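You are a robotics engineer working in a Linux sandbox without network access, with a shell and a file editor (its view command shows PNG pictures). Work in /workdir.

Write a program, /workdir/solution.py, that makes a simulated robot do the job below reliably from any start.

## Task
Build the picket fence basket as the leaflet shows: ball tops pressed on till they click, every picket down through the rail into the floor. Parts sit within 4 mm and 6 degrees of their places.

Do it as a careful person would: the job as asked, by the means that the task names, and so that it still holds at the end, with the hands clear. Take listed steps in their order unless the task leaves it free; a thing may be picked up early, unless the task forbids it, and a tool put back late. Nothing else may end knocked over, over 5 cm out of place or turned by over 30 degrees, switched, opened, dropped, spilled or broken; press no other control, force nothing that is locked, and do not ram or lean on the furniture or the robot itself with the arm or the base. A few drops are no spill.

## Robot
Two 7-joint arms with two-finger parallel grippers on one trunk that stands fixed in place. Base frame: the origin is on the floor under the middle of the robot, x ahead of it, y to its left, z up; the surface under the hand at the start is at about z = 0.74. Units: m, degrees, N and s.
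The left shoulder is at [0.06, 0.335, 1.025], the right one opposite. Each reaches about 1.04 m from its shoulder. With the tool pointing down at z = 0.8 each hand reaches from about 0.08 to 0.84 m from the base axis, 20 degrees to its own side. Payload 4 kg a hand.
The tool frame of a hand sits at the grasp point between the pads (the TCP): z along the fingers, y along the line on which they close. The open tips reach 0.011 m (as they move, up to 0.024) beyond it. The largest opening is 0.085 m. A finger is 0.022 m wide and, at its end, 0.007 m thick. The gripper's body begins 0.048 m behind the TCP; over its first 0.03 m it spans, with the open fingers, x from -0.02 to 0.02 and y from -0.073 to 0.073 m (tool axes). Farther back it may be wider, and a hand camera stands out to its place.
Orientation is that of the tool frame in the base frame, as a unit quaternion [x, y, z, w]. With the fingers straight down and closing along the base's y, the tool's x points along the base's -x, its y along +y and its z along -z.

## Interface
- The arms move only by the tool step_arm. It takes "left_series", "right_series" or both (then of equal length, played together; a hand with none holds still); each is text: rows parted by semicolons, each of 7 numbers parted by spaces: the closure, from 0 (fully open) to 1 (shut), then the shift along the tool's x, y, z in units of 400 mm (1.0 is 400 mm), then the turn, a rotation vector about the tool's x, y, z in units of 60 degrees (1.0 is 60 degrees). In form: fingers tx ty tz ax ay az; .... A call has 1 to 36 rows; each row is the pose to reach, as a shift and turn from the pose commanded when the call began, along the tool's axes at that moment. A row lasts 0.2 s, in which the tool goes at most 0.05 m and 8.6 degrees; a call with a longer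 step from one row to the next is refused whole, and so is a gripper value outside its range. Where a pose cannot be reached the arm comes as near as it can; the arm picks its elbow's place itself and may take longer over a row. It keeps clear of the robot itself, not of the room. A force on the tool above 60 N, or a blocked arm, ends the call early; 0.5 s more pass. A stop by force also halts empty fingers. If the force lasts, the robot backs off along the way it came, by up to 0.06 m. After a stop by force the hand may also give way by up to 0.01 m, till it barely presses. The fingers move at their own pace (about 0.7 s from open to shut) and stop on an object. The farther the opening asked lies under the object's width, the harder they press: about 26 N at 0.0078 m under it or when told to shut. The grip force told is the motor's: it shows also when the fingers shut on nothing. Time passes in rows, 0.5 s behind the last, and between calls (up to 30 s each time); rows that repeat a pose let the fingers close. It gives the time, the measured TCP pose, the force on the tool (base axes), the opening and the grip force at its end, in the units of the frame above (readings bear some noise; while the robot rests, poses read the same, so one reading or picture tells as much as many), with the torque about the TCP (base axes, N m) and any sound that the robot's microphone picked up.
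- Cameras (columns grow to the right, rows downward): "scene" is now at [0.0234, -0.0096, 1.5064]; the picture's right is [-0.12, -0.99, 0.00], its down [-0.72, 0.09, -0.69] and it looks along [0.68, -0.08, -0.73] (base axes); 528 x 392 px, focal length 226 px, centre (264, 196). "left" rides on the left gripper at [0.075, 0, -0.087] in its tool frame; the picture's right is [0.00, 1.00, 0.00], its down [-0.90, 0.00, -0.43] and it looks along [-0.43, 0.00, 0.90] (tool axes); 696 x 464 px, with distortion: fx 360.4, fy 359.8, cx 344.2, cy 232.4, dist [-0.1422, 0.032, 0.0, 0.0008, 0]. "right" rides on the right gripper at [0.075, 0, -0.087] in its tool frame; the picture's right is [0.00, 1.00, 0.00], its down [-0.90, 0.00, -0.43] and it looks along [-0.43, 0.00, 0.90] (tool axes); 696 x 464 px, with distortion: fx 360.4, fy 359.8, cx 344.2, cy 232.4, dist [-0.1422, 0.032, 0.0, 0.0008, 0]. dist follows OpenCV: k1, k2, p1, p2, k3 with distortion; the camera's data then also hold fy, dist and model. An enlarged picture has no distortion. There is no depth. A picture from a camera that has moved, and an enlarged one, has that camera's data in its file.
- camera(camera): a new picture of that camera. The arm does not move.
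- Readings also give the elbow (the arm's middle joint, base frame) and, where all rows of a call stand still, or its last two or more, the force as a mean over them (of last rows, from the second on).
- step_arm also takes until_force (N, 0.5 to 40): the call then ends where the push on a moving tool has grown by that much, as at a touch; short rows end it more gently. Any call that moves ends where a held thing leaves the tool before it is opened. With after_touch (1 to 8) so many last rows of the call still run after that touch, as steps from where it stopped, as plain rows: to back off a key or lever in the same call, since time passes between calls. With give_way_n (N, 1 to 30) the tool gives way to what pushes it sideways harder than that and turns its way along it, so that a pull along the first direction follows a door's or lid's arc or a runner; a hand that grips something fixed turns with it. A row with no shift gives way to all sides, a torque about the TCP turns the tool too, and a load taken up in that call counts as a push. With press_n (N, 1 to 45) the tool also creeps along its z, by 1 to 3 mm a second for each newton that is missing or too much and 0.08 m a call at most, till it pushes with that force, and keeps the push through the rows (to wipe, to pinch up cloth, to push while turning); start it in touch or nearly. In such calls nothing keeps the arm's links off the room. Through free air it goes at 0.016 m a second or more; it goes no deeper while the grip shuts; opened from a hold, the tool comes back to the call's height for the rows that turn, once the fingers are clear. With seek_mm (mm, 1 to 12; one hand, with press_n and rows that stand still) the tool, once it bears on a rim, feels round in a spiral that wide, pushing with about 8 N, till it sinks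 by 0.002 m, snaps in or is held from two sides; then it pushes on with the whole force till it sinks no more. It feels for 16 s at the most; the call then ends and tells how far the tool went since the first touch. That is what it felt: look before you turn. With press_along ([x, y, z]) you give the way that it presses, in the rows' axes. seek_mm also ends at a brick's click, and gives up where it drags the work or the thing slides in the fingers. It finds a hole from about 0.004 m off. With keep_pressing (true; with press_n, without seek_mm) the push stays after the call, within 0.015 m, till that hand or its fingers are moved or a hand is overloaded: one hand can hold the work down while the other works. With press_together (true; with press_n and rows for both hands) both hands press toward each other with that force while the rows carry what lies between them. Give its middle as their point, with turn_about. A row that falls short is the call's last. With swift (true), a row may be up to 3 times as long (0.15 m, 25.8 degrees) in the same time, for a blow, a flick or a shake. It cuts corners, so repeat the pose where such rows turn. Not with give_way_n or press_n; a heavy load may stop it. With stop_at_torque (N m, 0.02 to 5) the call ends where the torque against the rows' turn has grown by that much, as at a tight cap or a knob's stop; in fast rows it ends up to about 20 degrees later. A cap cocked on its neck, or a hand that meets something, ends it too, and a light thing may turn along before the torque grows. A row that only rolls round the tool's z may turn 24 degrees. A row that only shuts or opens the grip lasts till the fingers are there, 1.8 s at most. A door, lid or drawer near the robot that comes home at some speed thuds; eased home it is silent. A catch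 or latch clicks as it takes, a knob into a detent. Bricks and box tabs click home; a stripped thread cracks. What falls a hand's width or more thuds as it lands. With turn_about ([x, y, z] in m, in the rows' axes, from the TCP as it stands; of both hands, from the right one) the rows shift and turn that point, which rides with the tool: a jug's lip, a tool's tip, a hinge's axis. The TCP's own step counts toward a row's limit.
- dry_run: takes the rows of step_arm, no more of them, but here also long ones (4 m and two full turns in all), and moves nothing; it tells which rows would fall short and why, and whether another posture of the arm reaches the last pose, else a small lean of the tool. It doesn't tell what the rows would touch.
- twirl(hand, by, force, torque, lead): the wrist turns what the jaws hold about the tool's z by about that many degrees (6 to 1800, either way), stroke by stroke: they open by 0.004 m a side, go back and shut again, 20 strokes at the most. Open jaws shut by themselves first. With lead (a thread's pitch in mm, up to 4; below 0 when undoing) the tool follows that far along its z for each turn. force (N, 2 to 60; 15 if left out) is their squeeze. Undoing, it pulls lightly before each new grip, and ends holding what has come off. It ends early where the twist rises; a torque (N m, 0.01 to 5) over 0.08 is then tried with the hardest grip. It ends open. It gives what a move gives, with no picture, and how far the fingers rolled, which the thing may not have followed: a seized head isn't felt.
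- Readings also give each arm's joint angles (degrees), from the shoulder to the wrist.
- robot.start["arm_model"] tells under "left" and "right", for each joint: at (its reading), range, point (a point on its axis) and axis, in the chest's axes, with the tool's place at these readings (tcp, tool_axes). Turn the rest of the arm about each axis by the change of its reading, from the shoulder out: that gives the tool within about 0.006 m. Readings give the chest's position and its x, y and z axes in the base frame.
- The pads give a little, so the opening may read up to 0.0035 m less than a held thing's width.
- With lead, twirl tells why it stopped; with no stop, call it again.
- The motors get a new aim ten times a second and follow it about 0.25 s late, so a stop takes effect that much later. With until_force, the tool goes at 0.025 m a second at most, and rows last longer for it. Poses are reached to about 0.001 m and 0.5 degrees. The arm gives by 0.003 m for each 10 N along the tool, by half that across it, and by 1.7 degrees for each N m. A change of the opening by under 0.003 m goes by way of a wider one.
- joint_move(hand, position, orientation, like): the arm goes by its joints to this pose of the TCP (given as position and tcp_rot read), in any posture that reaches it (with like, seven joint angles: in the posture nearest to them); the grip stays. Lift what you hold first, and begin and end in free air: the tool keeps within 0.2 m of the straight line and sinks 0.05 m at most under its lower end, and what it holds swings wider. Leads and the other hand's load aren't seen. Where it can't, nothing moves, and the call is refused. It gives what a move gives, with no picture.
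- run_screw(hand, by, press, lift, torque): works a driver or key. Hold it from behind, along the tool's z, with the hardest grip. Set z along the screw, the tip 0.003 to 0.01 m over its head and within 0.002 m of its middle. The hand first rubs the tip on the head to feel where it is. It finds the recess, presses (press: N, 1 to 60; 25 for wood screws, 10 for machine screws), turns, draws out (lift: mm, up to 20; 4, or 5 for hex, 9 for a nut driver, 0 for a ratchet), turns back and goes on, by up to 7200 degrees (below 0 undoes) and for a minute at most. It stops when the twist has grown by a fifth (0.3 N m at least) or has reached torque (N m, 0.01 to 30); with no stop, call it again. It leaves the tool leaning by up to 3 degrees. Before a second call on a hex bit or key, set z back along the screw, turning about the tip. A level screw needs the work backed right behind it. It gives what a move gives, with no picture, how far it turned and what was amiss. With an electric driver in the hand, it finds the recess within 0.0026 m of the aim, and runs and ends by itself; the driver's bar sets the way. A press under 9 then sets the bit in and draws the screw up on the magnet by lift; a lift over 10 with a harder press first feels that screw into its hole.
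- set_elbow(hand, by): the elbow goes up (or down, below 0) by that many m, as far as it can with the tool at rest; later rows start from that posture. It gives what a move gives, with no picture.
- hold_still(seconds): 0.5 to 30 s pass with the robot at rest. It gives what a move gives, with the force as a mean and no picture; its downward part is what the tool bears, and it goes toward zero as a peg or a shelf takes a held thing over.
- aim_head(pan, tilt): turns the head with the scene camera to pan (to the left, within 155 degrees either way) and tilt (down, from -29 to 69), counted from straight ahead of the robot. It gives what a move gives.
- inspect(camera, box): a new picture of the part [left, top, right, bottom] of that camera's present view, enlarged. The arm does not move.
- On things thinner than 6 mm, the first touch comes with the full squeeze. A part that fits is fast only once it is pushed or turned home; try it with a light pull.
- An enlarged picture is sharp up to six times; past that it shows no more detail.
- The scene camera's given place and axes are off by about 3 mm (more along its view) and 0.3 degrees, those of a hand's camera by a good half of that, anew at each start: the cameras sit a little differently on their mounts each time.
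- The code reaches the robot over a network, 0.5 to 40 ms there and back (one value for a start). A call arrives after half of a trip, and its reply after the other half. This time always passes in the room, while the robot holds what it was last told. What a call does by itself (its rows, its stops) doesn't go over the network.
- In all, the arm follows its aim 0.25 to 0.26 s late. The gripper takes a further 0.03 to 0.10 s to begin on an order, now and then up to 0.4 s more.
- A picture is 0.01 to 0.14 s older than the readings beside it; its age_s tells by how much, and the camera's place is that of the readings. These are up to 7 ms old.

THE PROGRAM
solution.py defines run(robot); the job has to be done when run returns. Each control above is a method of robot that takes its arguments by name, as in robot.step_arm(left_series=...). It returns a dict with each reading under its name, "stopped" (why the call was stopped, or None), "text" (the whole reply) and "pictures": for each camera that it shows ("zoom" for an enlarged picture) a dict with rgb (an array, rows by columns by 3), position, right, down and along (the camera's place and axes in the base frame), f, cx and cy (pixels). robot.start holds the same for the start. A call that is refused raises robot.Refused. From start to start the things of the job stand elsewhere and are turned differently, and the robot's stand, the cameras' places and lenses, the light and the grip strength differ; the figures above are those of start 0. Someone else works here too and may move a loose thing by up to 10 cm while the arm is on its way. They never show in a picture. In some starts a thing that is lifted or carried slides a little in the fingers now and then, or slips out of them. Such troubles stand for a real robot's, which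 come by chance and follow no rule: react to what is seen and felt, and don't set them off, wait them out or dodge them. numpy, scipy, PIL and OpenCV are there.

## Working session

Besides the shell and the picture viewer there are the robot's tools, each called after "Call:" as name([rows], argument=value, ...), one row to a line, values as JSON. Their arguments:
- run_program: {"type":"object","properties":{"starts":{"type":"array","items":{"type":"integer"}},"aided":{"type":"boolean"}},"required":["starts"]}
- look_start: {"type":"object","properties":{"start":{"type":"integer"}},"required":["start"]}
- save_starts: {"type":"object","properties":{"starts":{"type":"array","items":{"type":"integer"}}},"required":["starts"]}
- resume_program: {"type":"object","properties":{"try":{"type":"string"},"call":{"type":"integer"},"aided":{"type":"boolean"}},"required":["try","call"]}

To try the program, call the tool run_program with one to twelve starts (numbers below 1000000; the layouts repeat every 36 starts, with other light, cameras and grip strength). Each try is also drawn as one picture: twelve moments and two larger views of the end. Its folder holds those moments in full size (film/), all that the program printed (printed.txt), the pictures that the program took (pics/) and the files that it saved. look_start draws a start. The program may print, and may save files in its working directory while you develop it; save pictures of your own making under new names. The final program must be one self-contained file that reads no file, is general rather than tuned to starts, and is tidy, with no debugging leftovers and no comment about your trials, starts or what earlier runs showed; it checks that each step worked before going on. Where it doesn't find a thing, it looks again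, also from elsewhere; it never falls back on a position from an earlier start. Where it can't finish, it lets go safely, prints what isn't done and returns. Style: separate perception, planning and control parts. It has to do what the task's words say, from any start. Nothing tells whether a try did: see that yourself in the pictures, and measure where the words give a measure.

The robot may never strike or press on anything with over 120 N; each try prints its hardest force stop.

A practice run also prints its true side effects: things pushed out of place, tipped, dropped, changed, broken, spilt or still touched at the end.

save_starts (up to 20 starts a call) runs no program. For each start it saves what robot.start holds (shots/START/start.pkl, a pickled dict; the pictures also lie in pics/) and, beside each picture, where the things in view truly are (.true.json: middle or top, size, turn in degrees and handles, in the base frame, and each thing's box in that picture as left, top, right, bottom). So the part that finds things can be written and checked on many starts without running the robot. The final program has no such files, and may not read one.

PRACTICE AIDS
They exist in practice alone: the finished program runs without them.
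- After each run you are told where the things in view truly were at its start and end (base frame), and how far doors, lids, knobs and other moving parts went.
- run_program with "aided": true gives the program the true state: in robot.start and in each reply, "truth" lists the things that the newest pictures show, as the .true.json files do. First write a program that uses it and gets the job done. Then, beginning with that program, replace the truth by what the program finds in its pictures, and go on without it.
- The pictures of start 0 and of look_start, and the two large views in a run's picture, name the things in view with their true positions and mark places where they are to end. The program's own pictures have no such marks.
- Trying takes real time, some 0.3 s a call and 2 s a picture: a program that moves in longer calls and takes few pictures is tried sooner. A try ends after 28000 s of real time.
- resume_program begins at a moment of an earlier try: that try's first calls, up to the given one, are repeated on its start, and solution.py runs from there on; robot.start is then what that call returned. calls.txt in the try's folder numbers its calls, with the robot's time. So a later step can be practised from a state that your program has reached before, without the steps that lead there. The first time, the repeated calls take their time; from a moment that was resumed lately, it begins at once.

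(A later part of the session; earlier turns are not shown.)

View /workdir/dev/a.png

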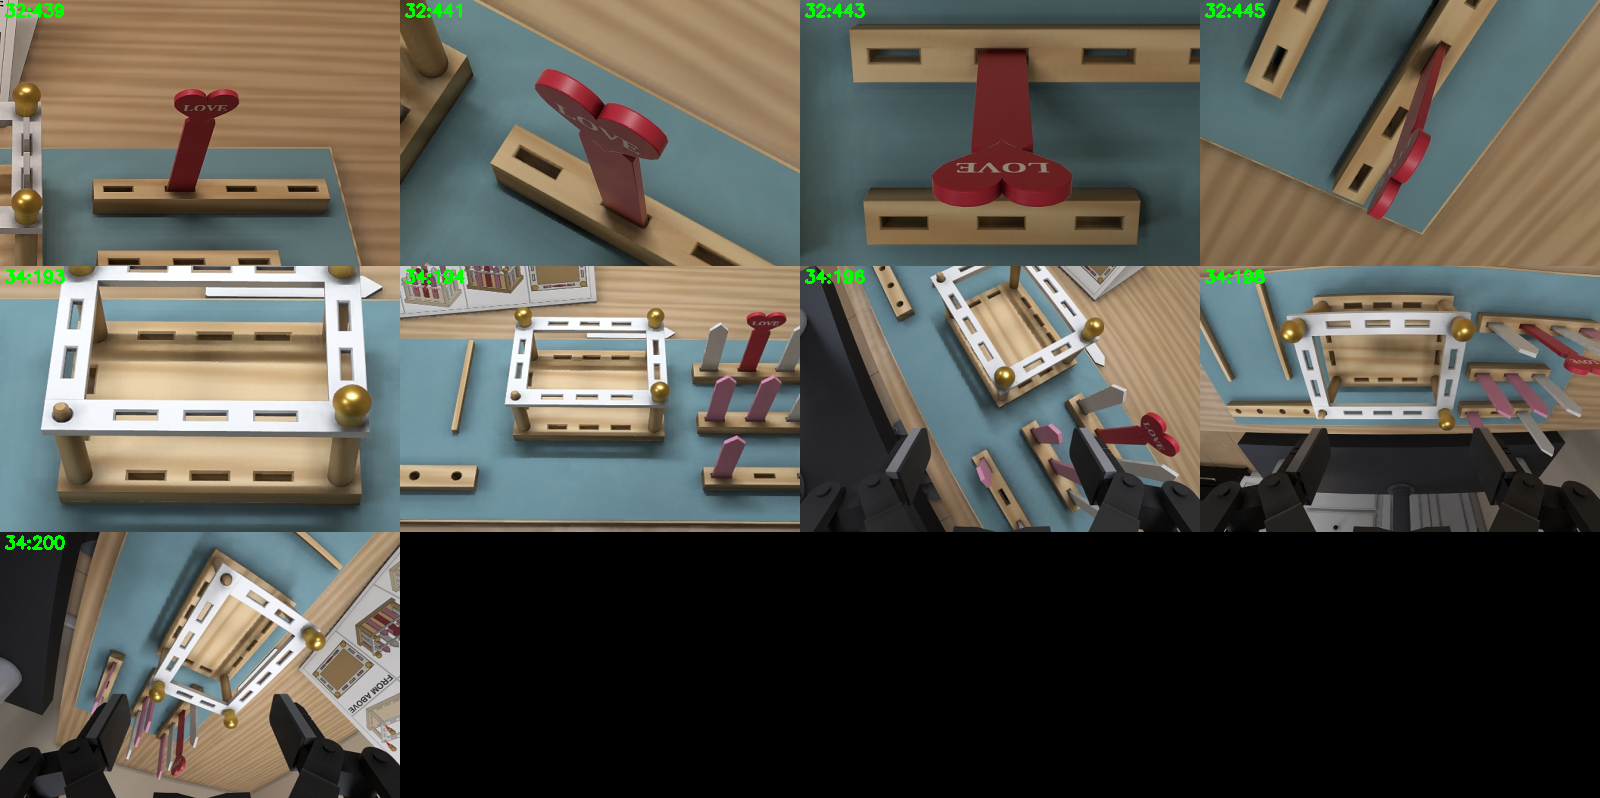

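```bash
cd /workdir; wc -l src/*.py; cat src/10_head.py src/20_kit.py src/30_view.py
```

```text
   106 src/10_head.py
    83 src/20_kit.py
   310 src/30_view.py
   128 src/40_find.py
   222 src/45_search.py
   302 src/50_plan.py
   332 src/55_grasp.py
   171 src/58_bench.py
   105 src/59_planner.py
   199 src/60_control.py
   243 src/65_scout.py
   290 src/70_job.py
  2491 total
"""Builds the picket fence basket in the leaflet's order: posts, rail, ball tops, pickets.

Parts of this file:
  kit and geometry   the shapes of the kit and small pose helpers
  perception         finds the tray and the parts in pictures
  planning           reach, collisions, grasps and paths
  control            moves the hands and takes the pictures
  job                the leaflet's steps, each with its check

Lengths are in metres and angles in degrees. A pose is a 4 x 4 matrix in the base frame.
"""
import itertools
from collections import defaultdict
from contextlib import suppress
from dataclasses import dataclass, replace
from functools import cache, cached_property

import cv2
import numpy as np
from scipy import ndimage
from scipy.optimize import least_squares
from scipy.spatial import ConvexHull, KDTree
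from scipy.spatial.transform import Rotation


class Setback(Exception):
    """A step did not go as planned; the job may look again and retry it."""


# ----------------------------------------------------------------------------------------------
# Geometry
# ----------------------------------------------------------------------------------------------

EX, EY, EZ = np.eye(3)


def unit(v):
    v = np.asarray(v, float)
    return v / np.maximum(np.linalg.norm(v, axis=-1, keepdims=True), 1e-12)


def shift(x, y=None, z=None):
    pose = np.eye(4)
    pose[:3, 3] = x if y is None else (x, y, z)
    return pose


def turn(rotation_vector):
    pose = np.eye(4)
    pose[:3, :3] = cv2.Rodrigues(np.radians(np.asarray(rotation_vector, float)))[0]
    return pose


def inverse(pose):
    return np.linalg.inv(pose)


def origin(pose):
    return pose[..., :3, 3]


def axis(pose, i):
    return pose[..., :3, i]


def carry(pose, points):
    """Points given in the frame of a pose, in the frame that the pose is given in."""
    return np.asarray(points, float) @ pose[:3, :3].T + pose[:3, 3]


def turn_of(pose):
    return Rotation.from_matrix(pose[:3, :3]).as_rotvec(degrees=True)


def yaw_of(pose):
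    return np.degrees(np.arctan2(pose[1, 0], pose[0, 0]))


def tilt_of(pose):
    return np.degrees(np.arccos(np.clip(pose[2, 2], -1, 1)))


def gap(a, b):
    """Distance and angle between two poses."""
    return np.linalg.norm(origin(a) - origin(b)), np.linalg.norm(turn_of(inverse(a) @ b))


def swing(a, b):
    """Rotation vector of the shortest turn from direction a to direction b."""
    normal = np.cross(a, b)
    return unit(normal) * np.degrees(np.arctan2(np.linalg.norm(normal), np.dot(a, b)))


def nudge(pose, step):
    """The pose shifted by step[:3] and turned by step[3:], both in its own axes."""
    return pose @ shift(step[:3]) @ turn(step[3:])


def raised(pose, height):
    return shift(0, 0, height) @ pose


def wrap(angle):
    return (angle + 180) % 360 - 180


# ----------------------------------------------------------------------------------------------
# The kit. Its frame lies in the middle of the basket floor's top face, x toward the back.
# A part's frame lies in the middle of its foot; that of a ball top in the middle of its ball.
# ----------------------------------------------------------------------------------------------

MAT_Z, TABLE_Z = -0.020, -0.032
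TABLE_HEIGHT, BENCH_HALF = 0.740, 0.650
MAT_X, MAT_Y = (-0.200, 0.120), (-0.378, 0.378)
FLOOR_HALF, RAIL_HALF, RAIL_WINDOW = (0.078, 0.102), (0.076, 0.100), (0.052, 0.076)
RAIL_THICKNESS, RAIL_SEAT = 0.008, 0.082
HOLES = [(0.064, -0.088), (0.064, 0.088), (-0.064, -0.088), (-0.064, 0.088)]
FLOOR_HOLE_RADIUS, RAIL_HOLE_RADIUS, SLOT_HALF = 0.0072, 0.0066, (0.0043, 0.0138)

POST_SEAT, PICKET_SEAT, BALL_SEAT = -0.015, -0.016, 0.109
BALL_RADIUS, COLLAR_RADIUS, BALL_LYING_TILT = 0.012, 0.0095, 81.6
LEAFLET_HALF, LEAFLET_HEIGHT, LEAFLET_LEAN = 0.210, 0.297, 30


@dataclass(frozen=True)
class Shape:
    """A part as convex pieces, each given by its half width at some heights. No thickness means round."""
    name: str
    pieces: tuple
    thickness: float = 0.0

    @property
    def profile(self):
        return sum(self.pieces, ())

    @property
    def foot(self):
        return self.profile[0][0]

    @property
    def top(self):
        return self.profile[-1][0]

    @property
    def middle(self):
        return (self.foot + self.top) / 2 * EZ

    def half_width(self, heights):
        return np.interp(heights, *np.transpose(self.profile), 0, 0)

    def contains(self, points):
        x, y, z = np.moveaxis(points, -1, 0)
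        if self.thickness:
            return (np.abs(y) < self.half_width(z)) & (np.abs(x) < self.thickness / 2)
        return np.hypot(x, y) < self.half_width(z)


POST = Shape("post", (((0, 0.005), (0.001, 0.006), (0.015, 0.006)), ((0.015, 0.009), (0.097, 0.009)),
                      ((0.097, 0.005), (0.114, 0.005), (0.116, 0.003))))
BALL = Shape("ball top", (((-0.019, COLLAR_RADIUS), (-0.007, COLLAR_RADIUS)),
                          ((-0.007, COLLAR_RADIUS), (-0.002, BALL_RADIUS), (0.002, BALL_RADIUS),
                           (0.008, 0.009), (0.011, 0.004))))
PICKET = Shape("picket", (((0, 0.012), (0.127, 0.012), (0.140, 0.0005)),), 0.005)
HEART = Shape("heart picket", (((0, 0.012), (0.128, 0.012), (0.133, 0.008)),
                               ((0.133, 0.008), (0.143, 0.019), (0.150, 0.024), (0.156, 0.0255),
                                (0.162, 0.023), (0.166, 0.018), (0.168, 0.012))), 0.0055)
RAIL = Shape("rail", (((0, RAIL_HALF[1]), (RAIL_THICKNESS, RAIL_HALF[1])),), 2 * RAIL_HALF[0])

# The leaflet's steps 5 and 6: colour, place and turn of each picket.
PICKET_PLACES = [
    ("white", 0.021, 0.088, 90), ("white", -0.021, 0.088, 90), ("white", 0.064, 0.0, 0),
    ("white", 0.021, -0.088, 90), ("white", -0.021, -0.088, 90),
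    ("pink", 0.064, 0.043, 0), ("pink", 0.064, -0.043, 0),
    ("pink", -0.064, 0.043, 0), ("pink", -0.064, -0.043, 0), ("red", -0.064, 0.0, 0),
]

# The tray's own holders: their sockets, and their blocks as (x from, x to, y from, y to, top).
POST_SOCKETS = [(-0.140, 0.169 + 0.054 * i, -0.017) for i in range(4)]
PICKET_SOCKETS = [(x, -0.170 - 0.055 * i, MAT_Z)
                  for x, count in ((-0.140, 3), (-0.050, 3), (0.040, 4)) for i in range(count)]
RAIL_REST = (0.020, 0.250, -0.006)
TRAY_BLOCKS = [
    (-0.078, 0.078, -0.102, 0.102, 0.0), (-0.155, -0.125, 0.146, 0.354, 0.004),
    (-0.153, -0.127, -0.303, -0.147, 0.003), (-0.063, -0.037, -0.303, -0.147, 0.003),
    (0.027, 0.053, -0.358, -0.147, 0.003),
    (-0.065, 0.105, 0.183, 0.189, -0.006), (-0.065, 0.105, 0.311, 0.317, -0.006),
]


# ----------------------------------------------------------------------------------------------
# Perception
# ----------------------------------------------------------------------------------------------

class View:
    """A picture with its camera's pose, corrected for the camera's seat, colour cast and offset."""

    def __init__(self, picture, seat=np.zeros(6), gain=1.0, offset=0.0):
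        self.rgb = (np.asarray(picture["rgb"]) * gain).astype(np.float32)
        self.log = np.log(self.rgb + 8)
        self.told = shift(np.asarray(picture["position"]) - offset)
        axes = np.column_stack([picture[name] for name in ("right", "down", "along")])
        self.told[:3, :3] = Rotation.from_matrix(axes).as_matrix()
        self.pose = nudge(self.told, seat)
        self.focal = np.array([picture["f"], picture.get("fy", picture["f"])])
        self.centre = np.array([picture["cx"], picture["cy"]]) - 0.5
        self.lens = np.asarray(picture.get("dist", np.zeros(5)), float)
        self.size = np.array(self.rgb.shape[1::-1])
        self.depth = np.full(self.rgb.shape[:2], 9, np.float32)

    @property
    def eye(self):
        return origin(self.pose)

    def project(self, points, pose=None):
        local = carry(inverse(self.pose if pose is None else pose), points)
        depth = np.maximum(local[..., 2], 1e-3)
        x, y = local[..., 0] / depth, local[..., 1] / depth
        k1, k2, p1, p2, k3 = self.lens
        r2 = np.minimum(x * x + y * y, 4)
        k = 1 + r2 * (k1 + r2 * (k2 + r2 * k3))
        bent = [x * k + 2 * p1 * x * y + p2 * (r2 + 2 * x * x),
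                y * k + 2 * p2 * x * y + p1 * (r2 + 2 * y * y)]
        return np.stack(bent, -1) * self.focal + self.centre

    def rays(self, pixels):
        bent = (np.asarray(pixels, float) - self.centre) / self.focal
        flat = cv2.undistortPoints(bent.reshape(-1, 1, 2), np.eye(3), self.lens).reshape(bent.shape) if bent.size else bent
        return unit(np.concatenate([flat, np.ones_like(flat[..., :1])], -1)) @ self.pose[:3, :3].T

    def on_level(self, pixels, z):
        rays = self.rays(pixels)
        return self.eye + rays * (z - self.eye[2]) / np.minimum(rays[..., 2:], -1e-3)

    def pixel_size(self, points):
        return np.maximum((points - self.eye) @ axis(self.pose, 2), 1e-3) / self.focal[0]

    def inside(self, pixels, border=1):
        return np.all((pixels >= border) & (pixels <= self.size - 1 - border), -1)

    def sample(self, image, pixels):
        flat = np.clip(pixels, -1e4, 1e4).astype(np.float32).reshape(-1, pixels.shape[-2], 2)
        values = cv2.remap(image, flat, None, cv2.INTER_LINEAR, borderMode=cv2.BORDER_REPLICATE)
        return values.reshape(pixels.shape[:-1] + image.shape[2:])

    def colours(self, points):
        """Logarithms of red, green and blue at these points."""
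        return self.sample(self.log, self.project(points))

    def ahead(self, points):
        """Those of the points that lie well in front of the camera."""
        ways = points - self.eye
        return points[ways @ axis(self.pose, 2) > 0.01 + 0.5 * np.linalg.norm(ways, axis=1)]

    def screened_by(self, cloud, spacing=0.004):
        """Notes how far off the known things are, given as points on their surfaces."""
        cloud = self.ahead(cloud)
        pixels, distances = self.project(cloud), np.linalg.norm(cloud - self.eye, axis=1)
        radii = np.minimum(0.6 * spacing / self.pixel_size(cloud) + 0.5, 90).astype(int)
        shown = np.flatnonzero(self.inside(pixels, -radii[:, None]))
        for i in shown[np.argsort(-distances[shown])]:
            cv2.circle(self.depth, np.rint(pixels[i]).astype(int), radii[i], distances[i], -1)
        return self

    def blank_out(self, points):
        """Marks all that lies within these points' outline as hidden."""
        points = self.ahead(points)
        if len(points):
            hull = cv2.convexHull(self.project(points).astype(np.int32))
            cv2.polylines(cv2.fillConvexPoly(self.depth, hull, 0), [hull], True, 0, 12)

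    def shows(self, points, pixels):
        distances = np.linalg.norm(points - self.eye, axis=-1)
        return self.inside(pixels) & (self.sample(self.depth, pixels) > distances - 0.004)


def warmth(log_colours):
    """High on wood, low on the teal mat."""
    return log_colours[..., 0] - log_colours[..., 2]


def redness(log_colours):
    return log_colours[..., 0] - log_colours[..., 1]


def plane_grid(xs, ys, z):
    x, y = np.meshgrid(xs, ys, indexing="ij")
    return np.stack([x, y, np.full_like(x, z)], -1)


# An outline is an array of edge samples, each a point, its tangent and its outward normal.

def edge_line(start, end, outward, spacing=0.004):
    start, end = np.array(start, float), np.array(end, float)
    count = max(1, round(np.linalg.norm(end - start) / spacing))
    return np.array([[start + (end - start) * (i + 0.5) / count, unit(end - start), outward]
                     for i in range(count)])


def edge_rectangle(x, y, z, half, outward, spacing=0.004):
    centre, sides = np.array([x, y, z]), []
    for normal, along, a, b in ((EX, EY, *half), (EY, EX, *half[::-1])):
        for sign in (-1, 1):
            middle, reach = centre + sign * a * normal, (b - 0.0015) * along
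            sides.append(edge_line(middle - reach, middle + reach, sign * outward * normal, spacing))
    return np.concatenate(sides)


def edge_circle(centre, radius, outward, first=EX, second=EY, count=12):
    angles = np.arange(count)[:, None] * 2 * np.pi / count
    radial = np.cos(angles) * first + np.sin(angles) * second
    tangent = np.cos(angles) * second - np.sin(angles) * first
    return np.stack([np.asarray(centre) + radius * radial, tangent, outward * radial], 1)


def carry_outline(pose, outline):
    moved = outline @ pose[:3, :3].T
    moved[:, 0] += origin(pose)
    return moved


def openings_outline(z, hole_radius):
    slots = [edge_rectangle(x, y, z, SLOT_HALF[::-1] if turned else SLOT_HALF, -1)
             for _, x, y, turned in PICKET_PLACES]
    return np.concatenate(slots + [edge_circle((x, y, z), hole_radius, -1) for x, y in HOLES])


def skyline(outline, eye):
    """The part of a top face's rim whose side wall is hidden from the eye."""
    return outline[np.sum(outline[:, 2] * (eye - outline[:, 0]), 1) < 0]


def floor_outline(eye):
    rim = edge_rectangle(0, 0, 0, FLOOR_HALF, 1)
    return np.concatenate([openings_outline(0, FLOOR_HOLE_RADIUS), skyline(rim, eye)])


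def rail_outline(eye):
    rim = np.concatenate([edge_rectangle(0, 0, RAIL_THICKNESS, RAIL_HALF, 1),
                          edge_rectangle(0, 0, RAIL_THICKNESS, RAIL_WINDOW, -1)])
    return np.concatenate([openings_outline(RAIL_THICKNESS, RAIL_HOLE_RADIUS), skyline(rim, eye)])


@cache
def shape_edges(shape):
    """Samples on the edges of a part's pieces, each a point, its tangent and its two faces' normals."""
    samples = []
    for piece in shape.pieces:
        hull = ConvexHull(np.concatenate([
            [(i * shape.thickness / 2, j * width, z) for i in (-1, 1) for j in (-1, 1)] if shape.thickness
            else edge_circle(z * EZ, width, 1, count=24)[:, 0] for z, width in piece]))
        for (face, corner), other in np.ndenumerate(hull.neighbors):
            normals = hull.equations[[face, other], :3]
            if other > face and normals[0] @ normals[1] < 0.999:
                start, end = hull.points[np.delete(hull.simplices[face], corner)]
                spacing = 0.004 if abs(start[2] - end[2]) > 0.03 else 0.0015
                samples += [[*sample[:2], *normals] for sample in edge_line(start, end, EZ, spacing)]
    return np.array(samples)


def silhouette(shape, eye):
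    """The outline of a part as seen from this eye."""
    if shape is RAIL:
        return rail_outline(eye)
    points, tangents, first, second = np.moveaxis(shape_edges(shape), 1, 0)
    sight, outward = unit(eye - points), unit(first + second)
    rim = np.sum(sight * first, 1) * np.sum(sight * second, 1) < 0
    hidden = shape.contains(points + 0.0003 * outward + np.arange(0, 0.04, 0.002)[:, None, None] * sight).any(0)
    return np.stack([points, tangents, outward], 1)[rim & ~hidden]


def darker_outside(slopes):
    return -slopes[..., 0]


def any_change(slopes):
    grey = slopes.mean(-1, keepdims=True)
    return np.sqrt(grey[..., 0] ** 2 + 6 * np.sum((slopes - grey) ** 2, -1))


class EdgeMatch:
    """The picture's edges that lie within some reach of an outline's samples."""

    def __init__(self, view, pose, outline, reach, contrast, camera=None):
        placed = carry_outline(pose, outline)
        points = placed[:, 0]
        pixels = view.project(points, camera)
        tangent = unit(view.project(points + 1e-4 * placed[:, 1], camera) - pixels)
        outward = view.project(points + 1e-4 * placed[:, 2], camera) - pixels
        normal = tangent[:, ::-1] * (1, -1)
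        normal *= np.sign(np.sum(normal * outward, 1))[:, None]
        scale = view.pixel_size(points)
        count = int(np.clip(2 * reach / np.median(scale), 4, 160)) + 4
        steps = np.arange(-count, count + 1) / 2
        track = pixels[:, None] + steps[:, None] * normal[:, None]
        profile = np.mean([view.sample(view.rgb, track + side * tangent[:, None])
                           for side in (-2, -1, 0, 1, 2)], 0)
        slopes = ndimage.gaussian_filter1d(profile, 1.6, axis=1, order=1)
        strength = contrast(slopes / (profile.mean(1, keepdims=True) + 15))[:, 3:-3]
        best = np.argmax(strength[:, 1:-1], 1) + 1
        before, peak, after = (strength[np.arange(len(best)), best + i] for i in (-1, 0, 1))
        offset = steps[3:-3][best] + 0.25 * (after - before) / np.maximum(2 * peak - before - after, 1e-6)
        self.shown = view.inside(track[:, 0]) & view.inside(track[:, -1]) & view.shows(points, pixels)
        keep = self.shown & (peak > 0.008) & (peak >= np.maximum(before, after))
        self.view, self.points, self.scale, self.strength = view, outline[keep, 0], scale[keep], peak[keep]
        self.normal, self.edges = normal[keep], (pixels + offset[:, None] * normal)[keep]

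    def misses(self, pose, camera=None):
        """How far each sample lies off its edge."""
        pixels = self.view.project(carry(pose, self.points), camera)
        return np.sum((pixels - self.edges) * self.normal, 1) * self.scale


def tempered(misses, scale):
    """Residuals whose squares grow only slowly for samples that caught a wrong edge."""
    return np.sign(misses) * np.sqrt(np.log1p((misses / scale) ** 2))


def fit_outline(views, pose, outline_for, freedom, reaches, contrast=darker_outside):
    """Refines a pose on picture edges. Gives the pose and the share of its outline that was seen.

    freedom: the expected error along and about each of the pose's own axes; 0 holds it fixed.
    """
    freedom, start = np.array(freedom, float), pose
    free = np.diag(freedom)[:, freedom > 0]
    state = np.zeros(free.shape[1])
    for reach in reaches:
        matches = [EdgeMatch(view, pose, outline_for(carry(inverse(pose), view.eye)), reach, contrast)
                   for view in views]

        def residuals(trial):
            misses = np.concatenate([match.misses(nudge(start, free @ trial)) for match in matches])
            return np.concatenate([tempered(misses, reach / 4), trial])

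        state = least_squares(residuals, state, method="lm", max_nfev=200).x
        pose = nudge(start, free @ state)
    hits = sum(np.sum(np.abs(match.misses(pose)) < np.maximum(0.0005, match.scale)) for match in matches)
    return pose, hits / max(sum(match.shown.sum() for match in matches), 20)


def calibrate(views_by_camera, kit):
    """Fits the kit's pose and each camera's seat to views of the floor from several sides."""
    names = list(views_by_camera)
    kit_freedom = np.array([0.02, 0.02, 0.0001, 0, 0, 3])
    seat_freedom = np.array([0.0015] * 3 + [0.15] * 3) / 4

    def unpack(state):
        seats = {name: state[6 * i + 6:6 * i + 12] * seat_freedom * (2 if name == "scene" else 1)
                 for i, name in enumerate(names)}
        return nudge(kit, state[:6] * kit_freedom), seats

    matches = []
    for name in names:
        for view in views_by_camera[name]:
            seen, share = fit_outline([view], kit, floor_outline, [0.02, 0.02, 0.005, 0.3, 0.3, 3],
                                      (0.008, 0.004, 0.002, 0.001))
            if share > 0.4:
                outline = floor_outline(carry(inverse(seen), view.eye))
                matches.append((name, EdgeMatch(view, seen, outline, 0.0008, darker_outside)))

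    def residuals(state, scale):
        pose, seats = unpack(state)
        misses = [match.misses(pose, nudge(match.view.told, seats[name])) for name, match in matches]
        return np.concatenate([tempered(miss, scale) for miss in misses] + [state * 0.0003 / scale])

    state = np.zeros(6 + 6 * len(names))
    for scale in (0.004, 0.0003):
        state = least_squares(residuals, state, args=(scale,), method="lm").x
    used = {name: sum(other == name for other, _ in matches) for name in names}
    return *unpack(state), used


def find_kit(view):
    """The kit's rough pose from an overview: the teal mat with its wooden floor and blocks."""
    cell, z = 0.005, TABLE_HEIGHT - TABLE_Z
    xs, ys = np.arange(0.0, 1.1, cell), np.arange(-0.9, 0.9, cell)
    plan = warmth(view.colours(plane_grid(xs, ys, z - 0.008))).astype(np.float32)
    around = plane_grid(np.arange(-70, 56) * cell, np.arange(-90, 91) * cell, 0)
    best = (0.4, None)
    for yaw in range(-24, 25, 2):
        x, y, _ = np.moveaxis(carry(turn(-yaw * EZ), around), -1, 0)

        def within(x0, x1, y0, y1, margin=0.0):
            return (x > x0 - margin) & (x < x1 + margin) & (y > y0 - margin) & (y < y1 + margin)

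        wood = ~within(*MAT_X, *MAT_Y)
        for block in TRAY_BLOCKS:
            wood |= within(*block[:4])
        known = within(*MAT_X, *MAT_Y, 0.03) & ~within(-0.13, 0.2, -0.42, -0.14)
        scores = cv2.matchTemplate(plan, wood.astype(np.float32), cv2.TM_CCOEFF_NORMED,
                                   mask=known.astype(np.float32))
        scores = np.where(np.abs(scores) <= 1, scores, 0)
        i, j = np.unravel_index(np.argmax(scores), scores.shape)
        if scores[i, j] > best[0]:
            best = scores[i, j], shift(xs[i + 70], ys[j + 90], z) @ turn(yaw * EZ)
    if best[1] is None:
        return None
    return fit_outline([view], best[1], floor_outline, [0.01, 0.01, 0, 0, 0, 1], (0.008, 0.006))[0]
```

```bash
cd /workdir; cat src/40_find.py src/45_search.py
```

```text
def colour_gain(view, kit):
    """The factors that give the basket's floor the colour of pine in even light."""
    middle = plane_grid(np.linspace(-0.05, 0.05, 30), np.linspace(-0.07, 0.07, 30), 0)
    seen = view.sample(view.rgb, view.project(carry(kit, middle)))
    return np.array([190, 150, 98]) / np.maximum(np.median(seen, (0, 1)), 10)


def bluer_inside(slopes):
    return -slopes[..., 2]


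def leaflet_outline(_eye=None):
    ridge = carry(turn(LEAFLET_LEAN * EY), LEAFLET_HEIGHT * EZ)
    side = LEAFLET_HALF * EY
    return np.concatenate([edge_line(a, b, outward, 0.03) for a, b, outward in (
        (-side, side, -unit(ridge)), (ridge - side, ridge + side, unit(ridge)),
        (side, ridge + side, EY), (-side, ridge - side, -EY))])


def find_leaflet(view, kit):
    """The pose of the standing leaflet's lower front edge, by its white margin; None if not seen."""
    outline = leaflet_outline()[::2]
    feet = carry(kit, plane_grid(np.arange(0.1, 0.42, 0.008), np.arange(-0.4, 0.45, 0.008), TABLE_Z))
    feet, blue, best = feet.reshape(-1, 1, 3), cv2.GaussianBlur(view.log[..., 2], (0, 0), 0.7), (0.12, None)
    for yaw in range(-36, 37, 3):
        points, _, outward = np.moveaxis(carry_outline(turn((yaw + yaw_of(kit)) * EZ), outline), 1, 0)
        inner, outer = (view.sample(blue, view.project(feet + points + step * outward)) for step in (-0.009, 0.009))
        scores = np.clip(inner - outer, -0.3, 0.3).mean(1)
        if scores.max() > best[0]:
            best = scores.max(), shift(feet[np.argmax(scores), 0]) @ turn((yaw + yaw_of(kit)) * EZ)
    if best[1] is None:
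        return None
    return fit_outline([view], best[1], leaflet_outline, [0.02, 0.02, 0, 0, 0, 5], (0.015, 0.008), bluer_inside)[0]


PALE_RIM = 0.0008  # the outermost rim of a ball top mirrors its surroundings and isn't gold


def goldness(log_colours):
    return log_colours[..., 1] - log_colours[..., 2] - 0.7 * np.abs(redness(log_colours) - 0.15)


def gold_patches(view):
    gold = goldness(cv2.GaussianBlur(view.log, (0, 0), 1)) > 0.5
    contours, _ = cv2.findContours(gold.astype(np.uint8), cv2.RETR_EXTERNAL, cv2.CHAIN_APPROX_NONE)
    return [contour[:, 0] for contour in contours if len(contour) > 8]


def spot_balls(view, kit, leaflet, known):
    """Rough places of ball tops other than the known ones, each with the share of a ball that shows."""
    page = None if leaflet is None else cv2.convexHull(
        view.project(carry(leaflet, leaflet_outline()[:, 0])).astype(np.float32))
    spots = []
    for patch in gold_patches(view):
        place = view.on_level(patch.mean(0), origin(kit)[2] - 0.008)
        if np.all(np.abs(carry(inverse(kit), place)[:2]) < FLOOR_HALF):
            place = view.on_level(patch.mean(0), origin(kit)[2] + BALL_RADIUS)
        rays, way = view.rays(patch), unit(place - view.eye)
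        if any(np.linalg.norm(np.cross(way, other - view.eye)) < BALL_RADIUS for other in known):
            continue
        across = unit(np.cross(way, axis(view.pose, 0)))
        rim = rays @ np.column_stack([across, np.cross(way, across)]) * np.linalg.norm(place - view.eye)
        rim = (rim / BALL_RADIUS).astype(np.float32)
        share, radius = cv2.contourArea(rim) / np.pi, cv2.minEnclosingCircle(rim)[1]
        printed = page is not None and cv2.pointPolygonTest(page, patch.mean(0), True) > 3
        nearby = np.all(np.abs(carry(inverse(kit), place)[:2]) < (0.36, 0.62))
        if nearby and not printed and 0.2 < share < 1.8 and 0.7 < radius < 1.6 and share > 0.35 * radius ** 2:
            spots.append((place, share))
    return spots


def ball_misses(pose, eyes, rays):
    """How far rays pass outside a ball top, which is a convex collar under a convex head."""
    way = origin(pose) - eyes
    offsets = rays * np.sum(way * rays, 1, keepdims=True) - way
    first, angles = unit(offsets)[:, None], np.radians(np.arange(-90, 91, 6))[:, None]
    normals = np.cos(angles) * first + np.sin(angles) * np.cross(rays[:, None], first)
    rise, reached = (normals @ axis(pose, 2))[..., None], np.sum(normals * offsets[:, None], -1)
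    extents = [rise * heights + np.sqrt(1.000001 - rise ** 2) * radii for heights, radii in map(np.transpose, BALL.pieces)]
    return np.minimum(*(np.max(reached - extent.max(-1), 1) for extent in extents))


def ball_rim(views, near):
    """Eyes and rays along the rim of the gold patch that lies nearest to a place in each view."""
    rims = []
    for view in views:
        pixel, radius = view.project(near), BALL_RADIUS / view.pixel_size(near)
        patches = [patch for patch in gold_patches(view) if cv2.contourArea(patch) > radius ** 2]
        if patches:
            patch = min(patches, key=lambda patch: np.linalg.norm(patch.mean(0) - pixel))
            rays = view.rays(patch[np.linspace(0, len(patch) - 1, 90).astype(int)])
            rims.append(np.stack([np.broadcast_to(view.eye, rays.shape), rays]))
    return rims


def measure_ball(views, near, height_known=False):
    """The pose of a standing or lying ball top near a place; None if none shows there."""
    rims = ball_rim(views, near)
    if not rims:
        return None
    eyes, rays = np.concatenate(rims, 1)
    middle = rims[0][1].mean(0)
    centre = eyes[0] + middle * (near[2] - eyes[0, 2]) / middle[2]
    fits, freedom = [], np.array([0.02, 0.02, 0 if height_known else 0.02])
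    for tilt, heading in [(0, 0)] + [(BALL_LYING_TILT, heading) for heading in range(0, 360, 45)]:
        def pose_of(state):
            return shift(centre + state[:3] * freedom) @ turn((heading + state[3] * 90) * EZ) @ turn(tilt * EY)

        def misses(state):
            return ball_misses(pose_of(state), eyes, rays) + PALE_RIM * (1 + state[4] / 12)

        state = np.zeros(5)
        for scale in (0.003, 0.0007):
            state = least_squares(lambda trial: np.r_[tempered(misses(trial), scale), trial], state, method="lm").x
        off = np.abs(misses(state))
        fits.append((np.minimum(off, 0.003).mean() + (0.0002 if tilt else 0), np.mean(off < 0.0008), pose_of(state)))
    _, share, pose = min(fits, key=lambda fit: fit[0])
    return pose if share > 0.5 else None


def picket_colours(views, pickets):
    """Names the colours of the ten pickets by their rank in redness."""
    face = np.array([(0, y, z) for y in (-0.005, 0, 0.005) for z in np.linspace(0.105, 0.125, 5)])
    reds = [np.median([redness(view.colours(carry(pose, face))) for view in views]) for pose in pickets]
    names = sorted((colour for colour, *_ in PICKET_PLACES), key=["white", "pink", "red"].index)
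    return [names[rank] for rank in np.argsort(np.argsort(reds))]


# The ranges of log(red / green) and log(green / blue) that each paint shows, from full light to shade.
PAINTS = {"white": ((0.02, 0.07), (0.24, 0.33)), "pink": ((0.33, -0.10), (0.70, 0.22)),
          "red": ((0.60, -0.20), (2.00, 0.35)), "wood": ((0.17, 0.32), (0.42, 0.68))}


def has_paint(log_colours, colour):
    tint, (low, high) = -np.diff(log_colours), PAINTS[colour]
    return np.all((tint > low) & (tint < high), -1) & (log_colours[..., 0] > (4.1 if colour == "white" else 3.7))


def along_edges(edges, aside=0):
    """Ten pixels along each edge, this many pixels to its side."""
    ways = edges[:, 1] - edges[:, 0]
    return edges[:, 0] + np.linspace(0.05, 0.95, 10)[:, None, None] * ways + aside * unit(ways)[:, ::-1] * (1, -1)


def straight_edges(view):
    """The picture's straight edges, each as its two end pixels."""
    detector = cv2.createLineSegmentDetector(quant=1.2)
    layers = (90 * (view.log[..., 1] - 2.9), 128 + 130 * (warmth(view.log) - 0.4))
    found = [detector.detect(np.clip(layer, 0, 255).astype(np.uint8))[0] for layer in layers]
    return np.concatenate([np.zeros((0, 1, 4))] + [edges for edges in found if edges is not None]).reshape(-1, 2, 2)


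def known_outline(kit, parts, eye):
    """The edges of the tray and of the parts whose poses are known."""
    outlines = [carry_outline(kit, openings_outline(0, FLOOR_HOLE_RADIUS))]
    for x0, x1, y0, y1, top in [(*MAT_X, *MAT_Y, TABLE_Z)] + TRAY_BLOCKS:
        box = Shape("block", (((MAT_Z, (y1 - y0) / 2), (top, (y1 - y0) / 2)),), x1 - x0)
        parts = parts + [(box, kit @ shift((x0 + x1) / 2, (y0 + y1) / 2, 0))]
    for shape, pose in parts:
        local, edges = carry(inverse(pose), eye), shape_edges(shape)
        facing = np.any(np.sum(edges[:, 2:] * (local - edges[:, :1]), -1) > 0, 1) & bool(shape.thickness)
        outlines += [carry_outline(pose, edges[facing, :3]), carry_outline(pose, silhouette(shape, local))]
    return np.concatenate(outlines)


@cache
def cutout(shape):
    """A part as a flat figure: its rim, points inside it, and the way from its middle plane to a face.

    A stick's rim also has samples beyond its ends, where no edge may run on.
    """
    if shape is RAIL:
        rims = [edge_rectangle(0, 0, RAIL_THICKNESS / 2, half, outward, 0.025)
                for half, outward in ((RAIL_HALF, 1), (RAIL_WINDOW, -1))]
        return np.concatenate(rims), rims[0][:, 0] - 0.004 * rims[0][:, 2], RAIL_THICKNESS / 2 * EZ
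    corners = [(0, width, z) for z, width in ((shape.foot, 0), *shape.profile, (shape.top, 0))]
    side = np.concatenate([edge_line(a, b, unit(np.cross(np.subtract(b, a), EX)), 0.009)
                           for a, b in itertools.pairwise(corners) if np.linalg.norm(np.subtract(b, a)) > 0.0045])
    beyond = [[(0, shape.half_width(0.05), z), EZ, EY] for past in (0.01, 0.02, 0.03) for z in (-past, shape.top + past)]
    side = np.concatenate([side, beyond])
    inside = np.linspace(shape.foot + 0.004, shape.top - 0.008, 14)[:, None] * EZ
    return np.concatenate([side, side * (1, -1, 1)]), inside, shape.thickness / 2 * EX


class Clues:
    """What a view tells of a missing part: its paint, and edges that no known thing accounts for."""

    BINS, GRAIN_CONTRAST = 16, 0.33

    def __init__(self, view, known, colour):
        self.view, edges, smooth = view, straight_edges(view), cv2.GaussianBlur(view.log, (0, 0), 0.8)
        self.paint = has_paint(smooth, colour)
        dashes = view.project(known[:, :1] + np.array([[-0.002], [0.002]]) * known[:, 1:2])
        explained = self.look_up(self.distance_maps(dashes), along_edges(edges), edges[:, 1] - edges[:, 0]) < 2
        painted = np.any([self.paint[self.cells(along_edges(edges, aside))] for aside in (-3, 3)], 0)
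        painted &= view.depth[self.cells(along_edges(edges))] > 0.15
        left, right = (view.log[self.cells(along_edges(edges, aside))].mean(0) for aside in (-2, 2))
        distinct = any_change(left - right) > self.GRAIN_CONTRAST * (colour == "wood")
        self.edges = edges[(explained.mean(0) < 0.7) & (painted.mean(0) > 0.5) & distinct]
        self.to_any, self.to_fresh = self.distance_maps(edges), self.distance_maps(self.edges)

    def bin_of(self, ways):
        return np.arctan2(ways[..., 1], ways[..., 0]) / np.pi * self.BINS

    def cells(self, pixels):
        index = np.clip(np.rint(pixels), 0, self.view.size - 1).astype(int)
        return index[..., 1], index[..., 0]

    def distance_maps(self, edges):
        """For each direction, how many pixels away the nearest edge of about that direction lies."""
        edges = edges[np.all(self.view.inside(edges, -50), 1)]
        bins, maps = self.bin_of(edges[:, 1] - edges[:, 0]), []
        for number in range(self.BINS):
            alike = np.abs((bins - number + self.BINS / 2) % self.BINS - self.BINS / 2) < 1.1
            drawn = cv2.polylines(np.ones(self.paint.shape, np.uint8), list(np.rint(edges[alike]).astype(np.int32)), False, 0)
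            maps.append(np.minimum(cv2.distanceTransform(drawn, cv2.DIST_L2, 3), 99))
        return np.array(maps)

    def look_up(self, maps, pixels, ways):
        return maps[(np.rint(self.bin_of(ways)).astype(int) % self.BINS, *self.cells(pixels))]

    def edge_votes(self, points, tangents, slack):
        """1 on a fresh edge, 0 on a known one or out of sight, below 0 where no edge shows."""
        pixels = self.view.project(points)
        ways = self.view.project(points + 0.001 * tangents) - pixels
        reach = np.maximum(slack / self.view.pixel_size(points), 1.2)
        fresh, near = (np.exp(-(self.look_up(maps, pixels, ways) / reach) ** 2) for maps in (self.to_fresh, self.to_any))
        return (fresh + 0.5 * (near - 1)) * self.view.shows(points, pixels)

    def votes(self, shape, poses, slack):
        """How well the view bears out each of these poses of a part: at most 1, and 0 if it can't tell."""
        rim, inside, face = cutout(shape)
        axes, places = np.swapaxes(poses[:, :3, :3], 1, 2), origin(poses)[:, None]
        sight = unit(self.view.eye - places[:, 0] - shape.middle @ axes)
        if not shape.thickness:
            across = unit(np.cross(axes[:, 2], sight))
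            axes = np.stack([np.cross(across, axes[:, 2]), across, axes[:, 2]], 1)
        local = np.sum(axes * sight[:, None], -1)
        side = -np.sign(local @ face)[:, None] * np.sign(local @ rim[:, 2].T)
        edges = self.edge_votes(places + (rim[:, 0] + side[..., None] * face) @ axes, rim[:, 1] @ axes, slack)
        beyond = np.abs(rim[:, 0, 2] - shape.middle[2]) > shape.middle[2] + 0.005
        edges[:, beyond] = -2 * np.maximum(edges[:, beyond], 0)
        inside = places + inside @ axes
        pixels = self.view.project(inside)
        paint = np.where(self.paint[self.cells(pixels)], 0.2, -1) * self.view.shows(inside, pixels)
        return 0.8 * np.mean(edges * np.sqrt(1.0001 - (local @ rim[:, 1].T) ** 2), 1) + paint.mean(1)


def lines_in_space(first, second, floor_z):
    """The stretches of line that fresh edges in two views could have in common, as pairs of ends."""
    a, b = (clues.view.rays(clues.edges[np.linalg.norm(np.diff(clues.edges, axis=1)[:, 0], axis=1) > 10])
            for clues in (first, second))
    planes_a, planes_b = unit(np.cross(a[:, 0], a[:, 1]))[:, None], unit(np.cross(b[:, 0], b[:, 1]))[None]
    base, ways = second.view.eye - first.view.eye, np.cross(planes_a, planes_b)

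    def hits(eye, rays, planes, base):
        return eye + rays * ((planes @ base)[..., None] / (np.sum(rays * planes[:, :, None], -1) + 1e-12))[..., None]

    ends = np.concatenate([hits(first.view.eye, a[:, None], planes_b, base),
                           hits(second.view.eye, b[None], planes_a, -base)], 2)
    order = np.argsort(np.sum(ends * ways[:, :, None], -1), -1)
    shared = np.take_along_axis(ends, order[..., 1:3, None], 2)
    lengths, heights = np.linalg.norm(shared[..., 1, :] - shared[..., 0, :], axis=-1), shared[..., 2] - floor_z
    return shared[(order[..., 0] // 2 != order[..., 1] // 2) & (np.linalg.norm(ways, axis=-1) > 0.1)
                  & (lengths > 0.012) & (lengths < 0.21) & np.all((heights > TABLE_Z - 0.005) & (heights < 0.19), -1)]


def best_lines(all_clues, floor_z, count=20):
    """Distinct lines in space, those first that have most fresh edges along them in all views."""
    lines = np.concatenate([lines_in_space(a, b, floor_z) for a, b in itertools.combinations(all_clues, 2)])
    if not len(lines):
        return
    middles, ways = lines.mean(1), unit(lines[:, 1] - lines[:, 0])
    points = middles[:, None] + np.linspace(-0.06, 0.06, 25)[:, None] * ways[:, None]
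    votes = sum(clues.edge_votes(points, ways[:, None], 0.0015) for clues in all_clues)
    support = np.maximum(votes - 1, 0).sum(1)
    while count and support.max() > 1:
        best, count = np.argmax(support), count - 1
        yield middles[best], ways[best]
        support[(np.abs(ways @ ways[best]) > 0.99)
                & (np.linalg.norm(np.cross(middles - middles[best], ways[best]), axis=1) < 0.005)] = 0


def poses_along(shape, point, way):
    """Poses of a part that have one of its long edges on a line."""
    if shape is RAIL:
        edges = [shift(0, 0, RAIL_THICKNESS / 2) @ turn(90 * i * EZ) @ shift(half[i], 0, 0) @ turn(90 * EX)
                 for half in (RAIL_HALF, RAIL_WINDOW) for i in (0, 1)]
    else:
        edges = [shift(shape.middle + shape.half_width(0.05) * EY) @ turn(flip * EY) for flip in (0, 180)]
    line = shift(point) @ turn(swing(EZ, way))
    rolls = np.array([turn(roll * EZ) for roll in range(0, 360, 15)])
    slides = np.array([shift(slide * EZ) for slide in np.arange(-0.066, 0.067, 0.006)])
    return (line @ rolls[:, None, None] @ slides[:, None] @ inverse(np.array(edges))).reshape(-1, 4, 4)


def ends_of(shape, pose):
    return carry(pose, cutout(shape)[1][[0, -1]])


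def search_part(all_clues, shape, relief, guesses):
    """Poses that a missing part may have, best first, each with its mean vote."""
    random = np.random.default_rng(0)

    def best_of(poses, slack):
        votes = np.mean([clues.votes(shape, poses, slack) for clues in all_clues], 0)
        votes -= np.maximum(relief.sunk_share(shape, poses) - 0.25, 0)
        return votes.max(), poses[np.argmax(votes)]

    def polished(pose):
        for size in (0.004, 0.003, 0.002, 0.002, 0.001, 0.001, 0.0005):
            steps = size * random.normal(size=(250, 6)) * (random.random((250, 6)) < 0.5)
            moves = np.tile(np.eye(4), (250, 1, 1))
            moves[1:, :3, :3] = Rotation.from_rotvec(steps[1:, 3:] * (12, 12, 10 if shape is RAIL else 50)).as_matrix()
            moves[1:, :3, 3] = steps[1:, :3]
            vote, pose = best_of(pose @ shift(shape.middle) @ moves @ shift(-shape.middle), max(size * 0.8, 0.0015))
        return vote, pose

    rough = [best_of(poses_along(shape, *line), 0.003) for line in best_lines(all_clues, origin(relief.kit)[2])]
    rough = sorted(rough, key=lambda fit: -fit[0])[:6] + [best_of(np.array(guesses), 0.003)]
    return sorted((polished(pose) for _, pose in rough), key=lambda fit: -fit[0])


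def measure_part(views, shape, pose):
    """Refines a part's pose on close views. Also gives the share of its outline that fits."""
    lit_face = shape in (PICKET, HEART) and abs(pose[2, 0]) > 0.6

    def outline(eye):
        samples = silhouette(shape, eye + shape.middle)
        if lit_face:
            samples[:, 0, 0] = np.sign(eye[0]) * shape.thickness / 2
        return carry_outline(shift(-shape.middle), samples)

    flips = (0, 180) if shape is POST else (180 * (shape is RAIL and tilt_of(pose) > 90),)
    freedom = [0.004, 0.004, 0.006, 3, 3, 10 if shape.thickness else 0]
    fits = [fit_outline(views, pose @ shift(shape.middle) @ turn(flip * EY), outline, freedom,
                        (0.004, 0.003, 0.002, 0.001), any_change) for flip in flips]
    centred, share = max(fits, key=lambda fit: fit[1])
    log("flips", [fit[1] for fit in fits])
    return centred @ shift(-shape.middle), share


def painted_share(views, shape, pose, colour):
    """The share of a part's visible middle line that has its paint."""
    points = carry(pose, cutout(shape)[1])
    seen = np.concatenate([has_paint(view.colours(points), colour)[view.shows(points, view.project(points))]
                           for view in views])
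    return seen.sum() / max(len(seen), 4)
```

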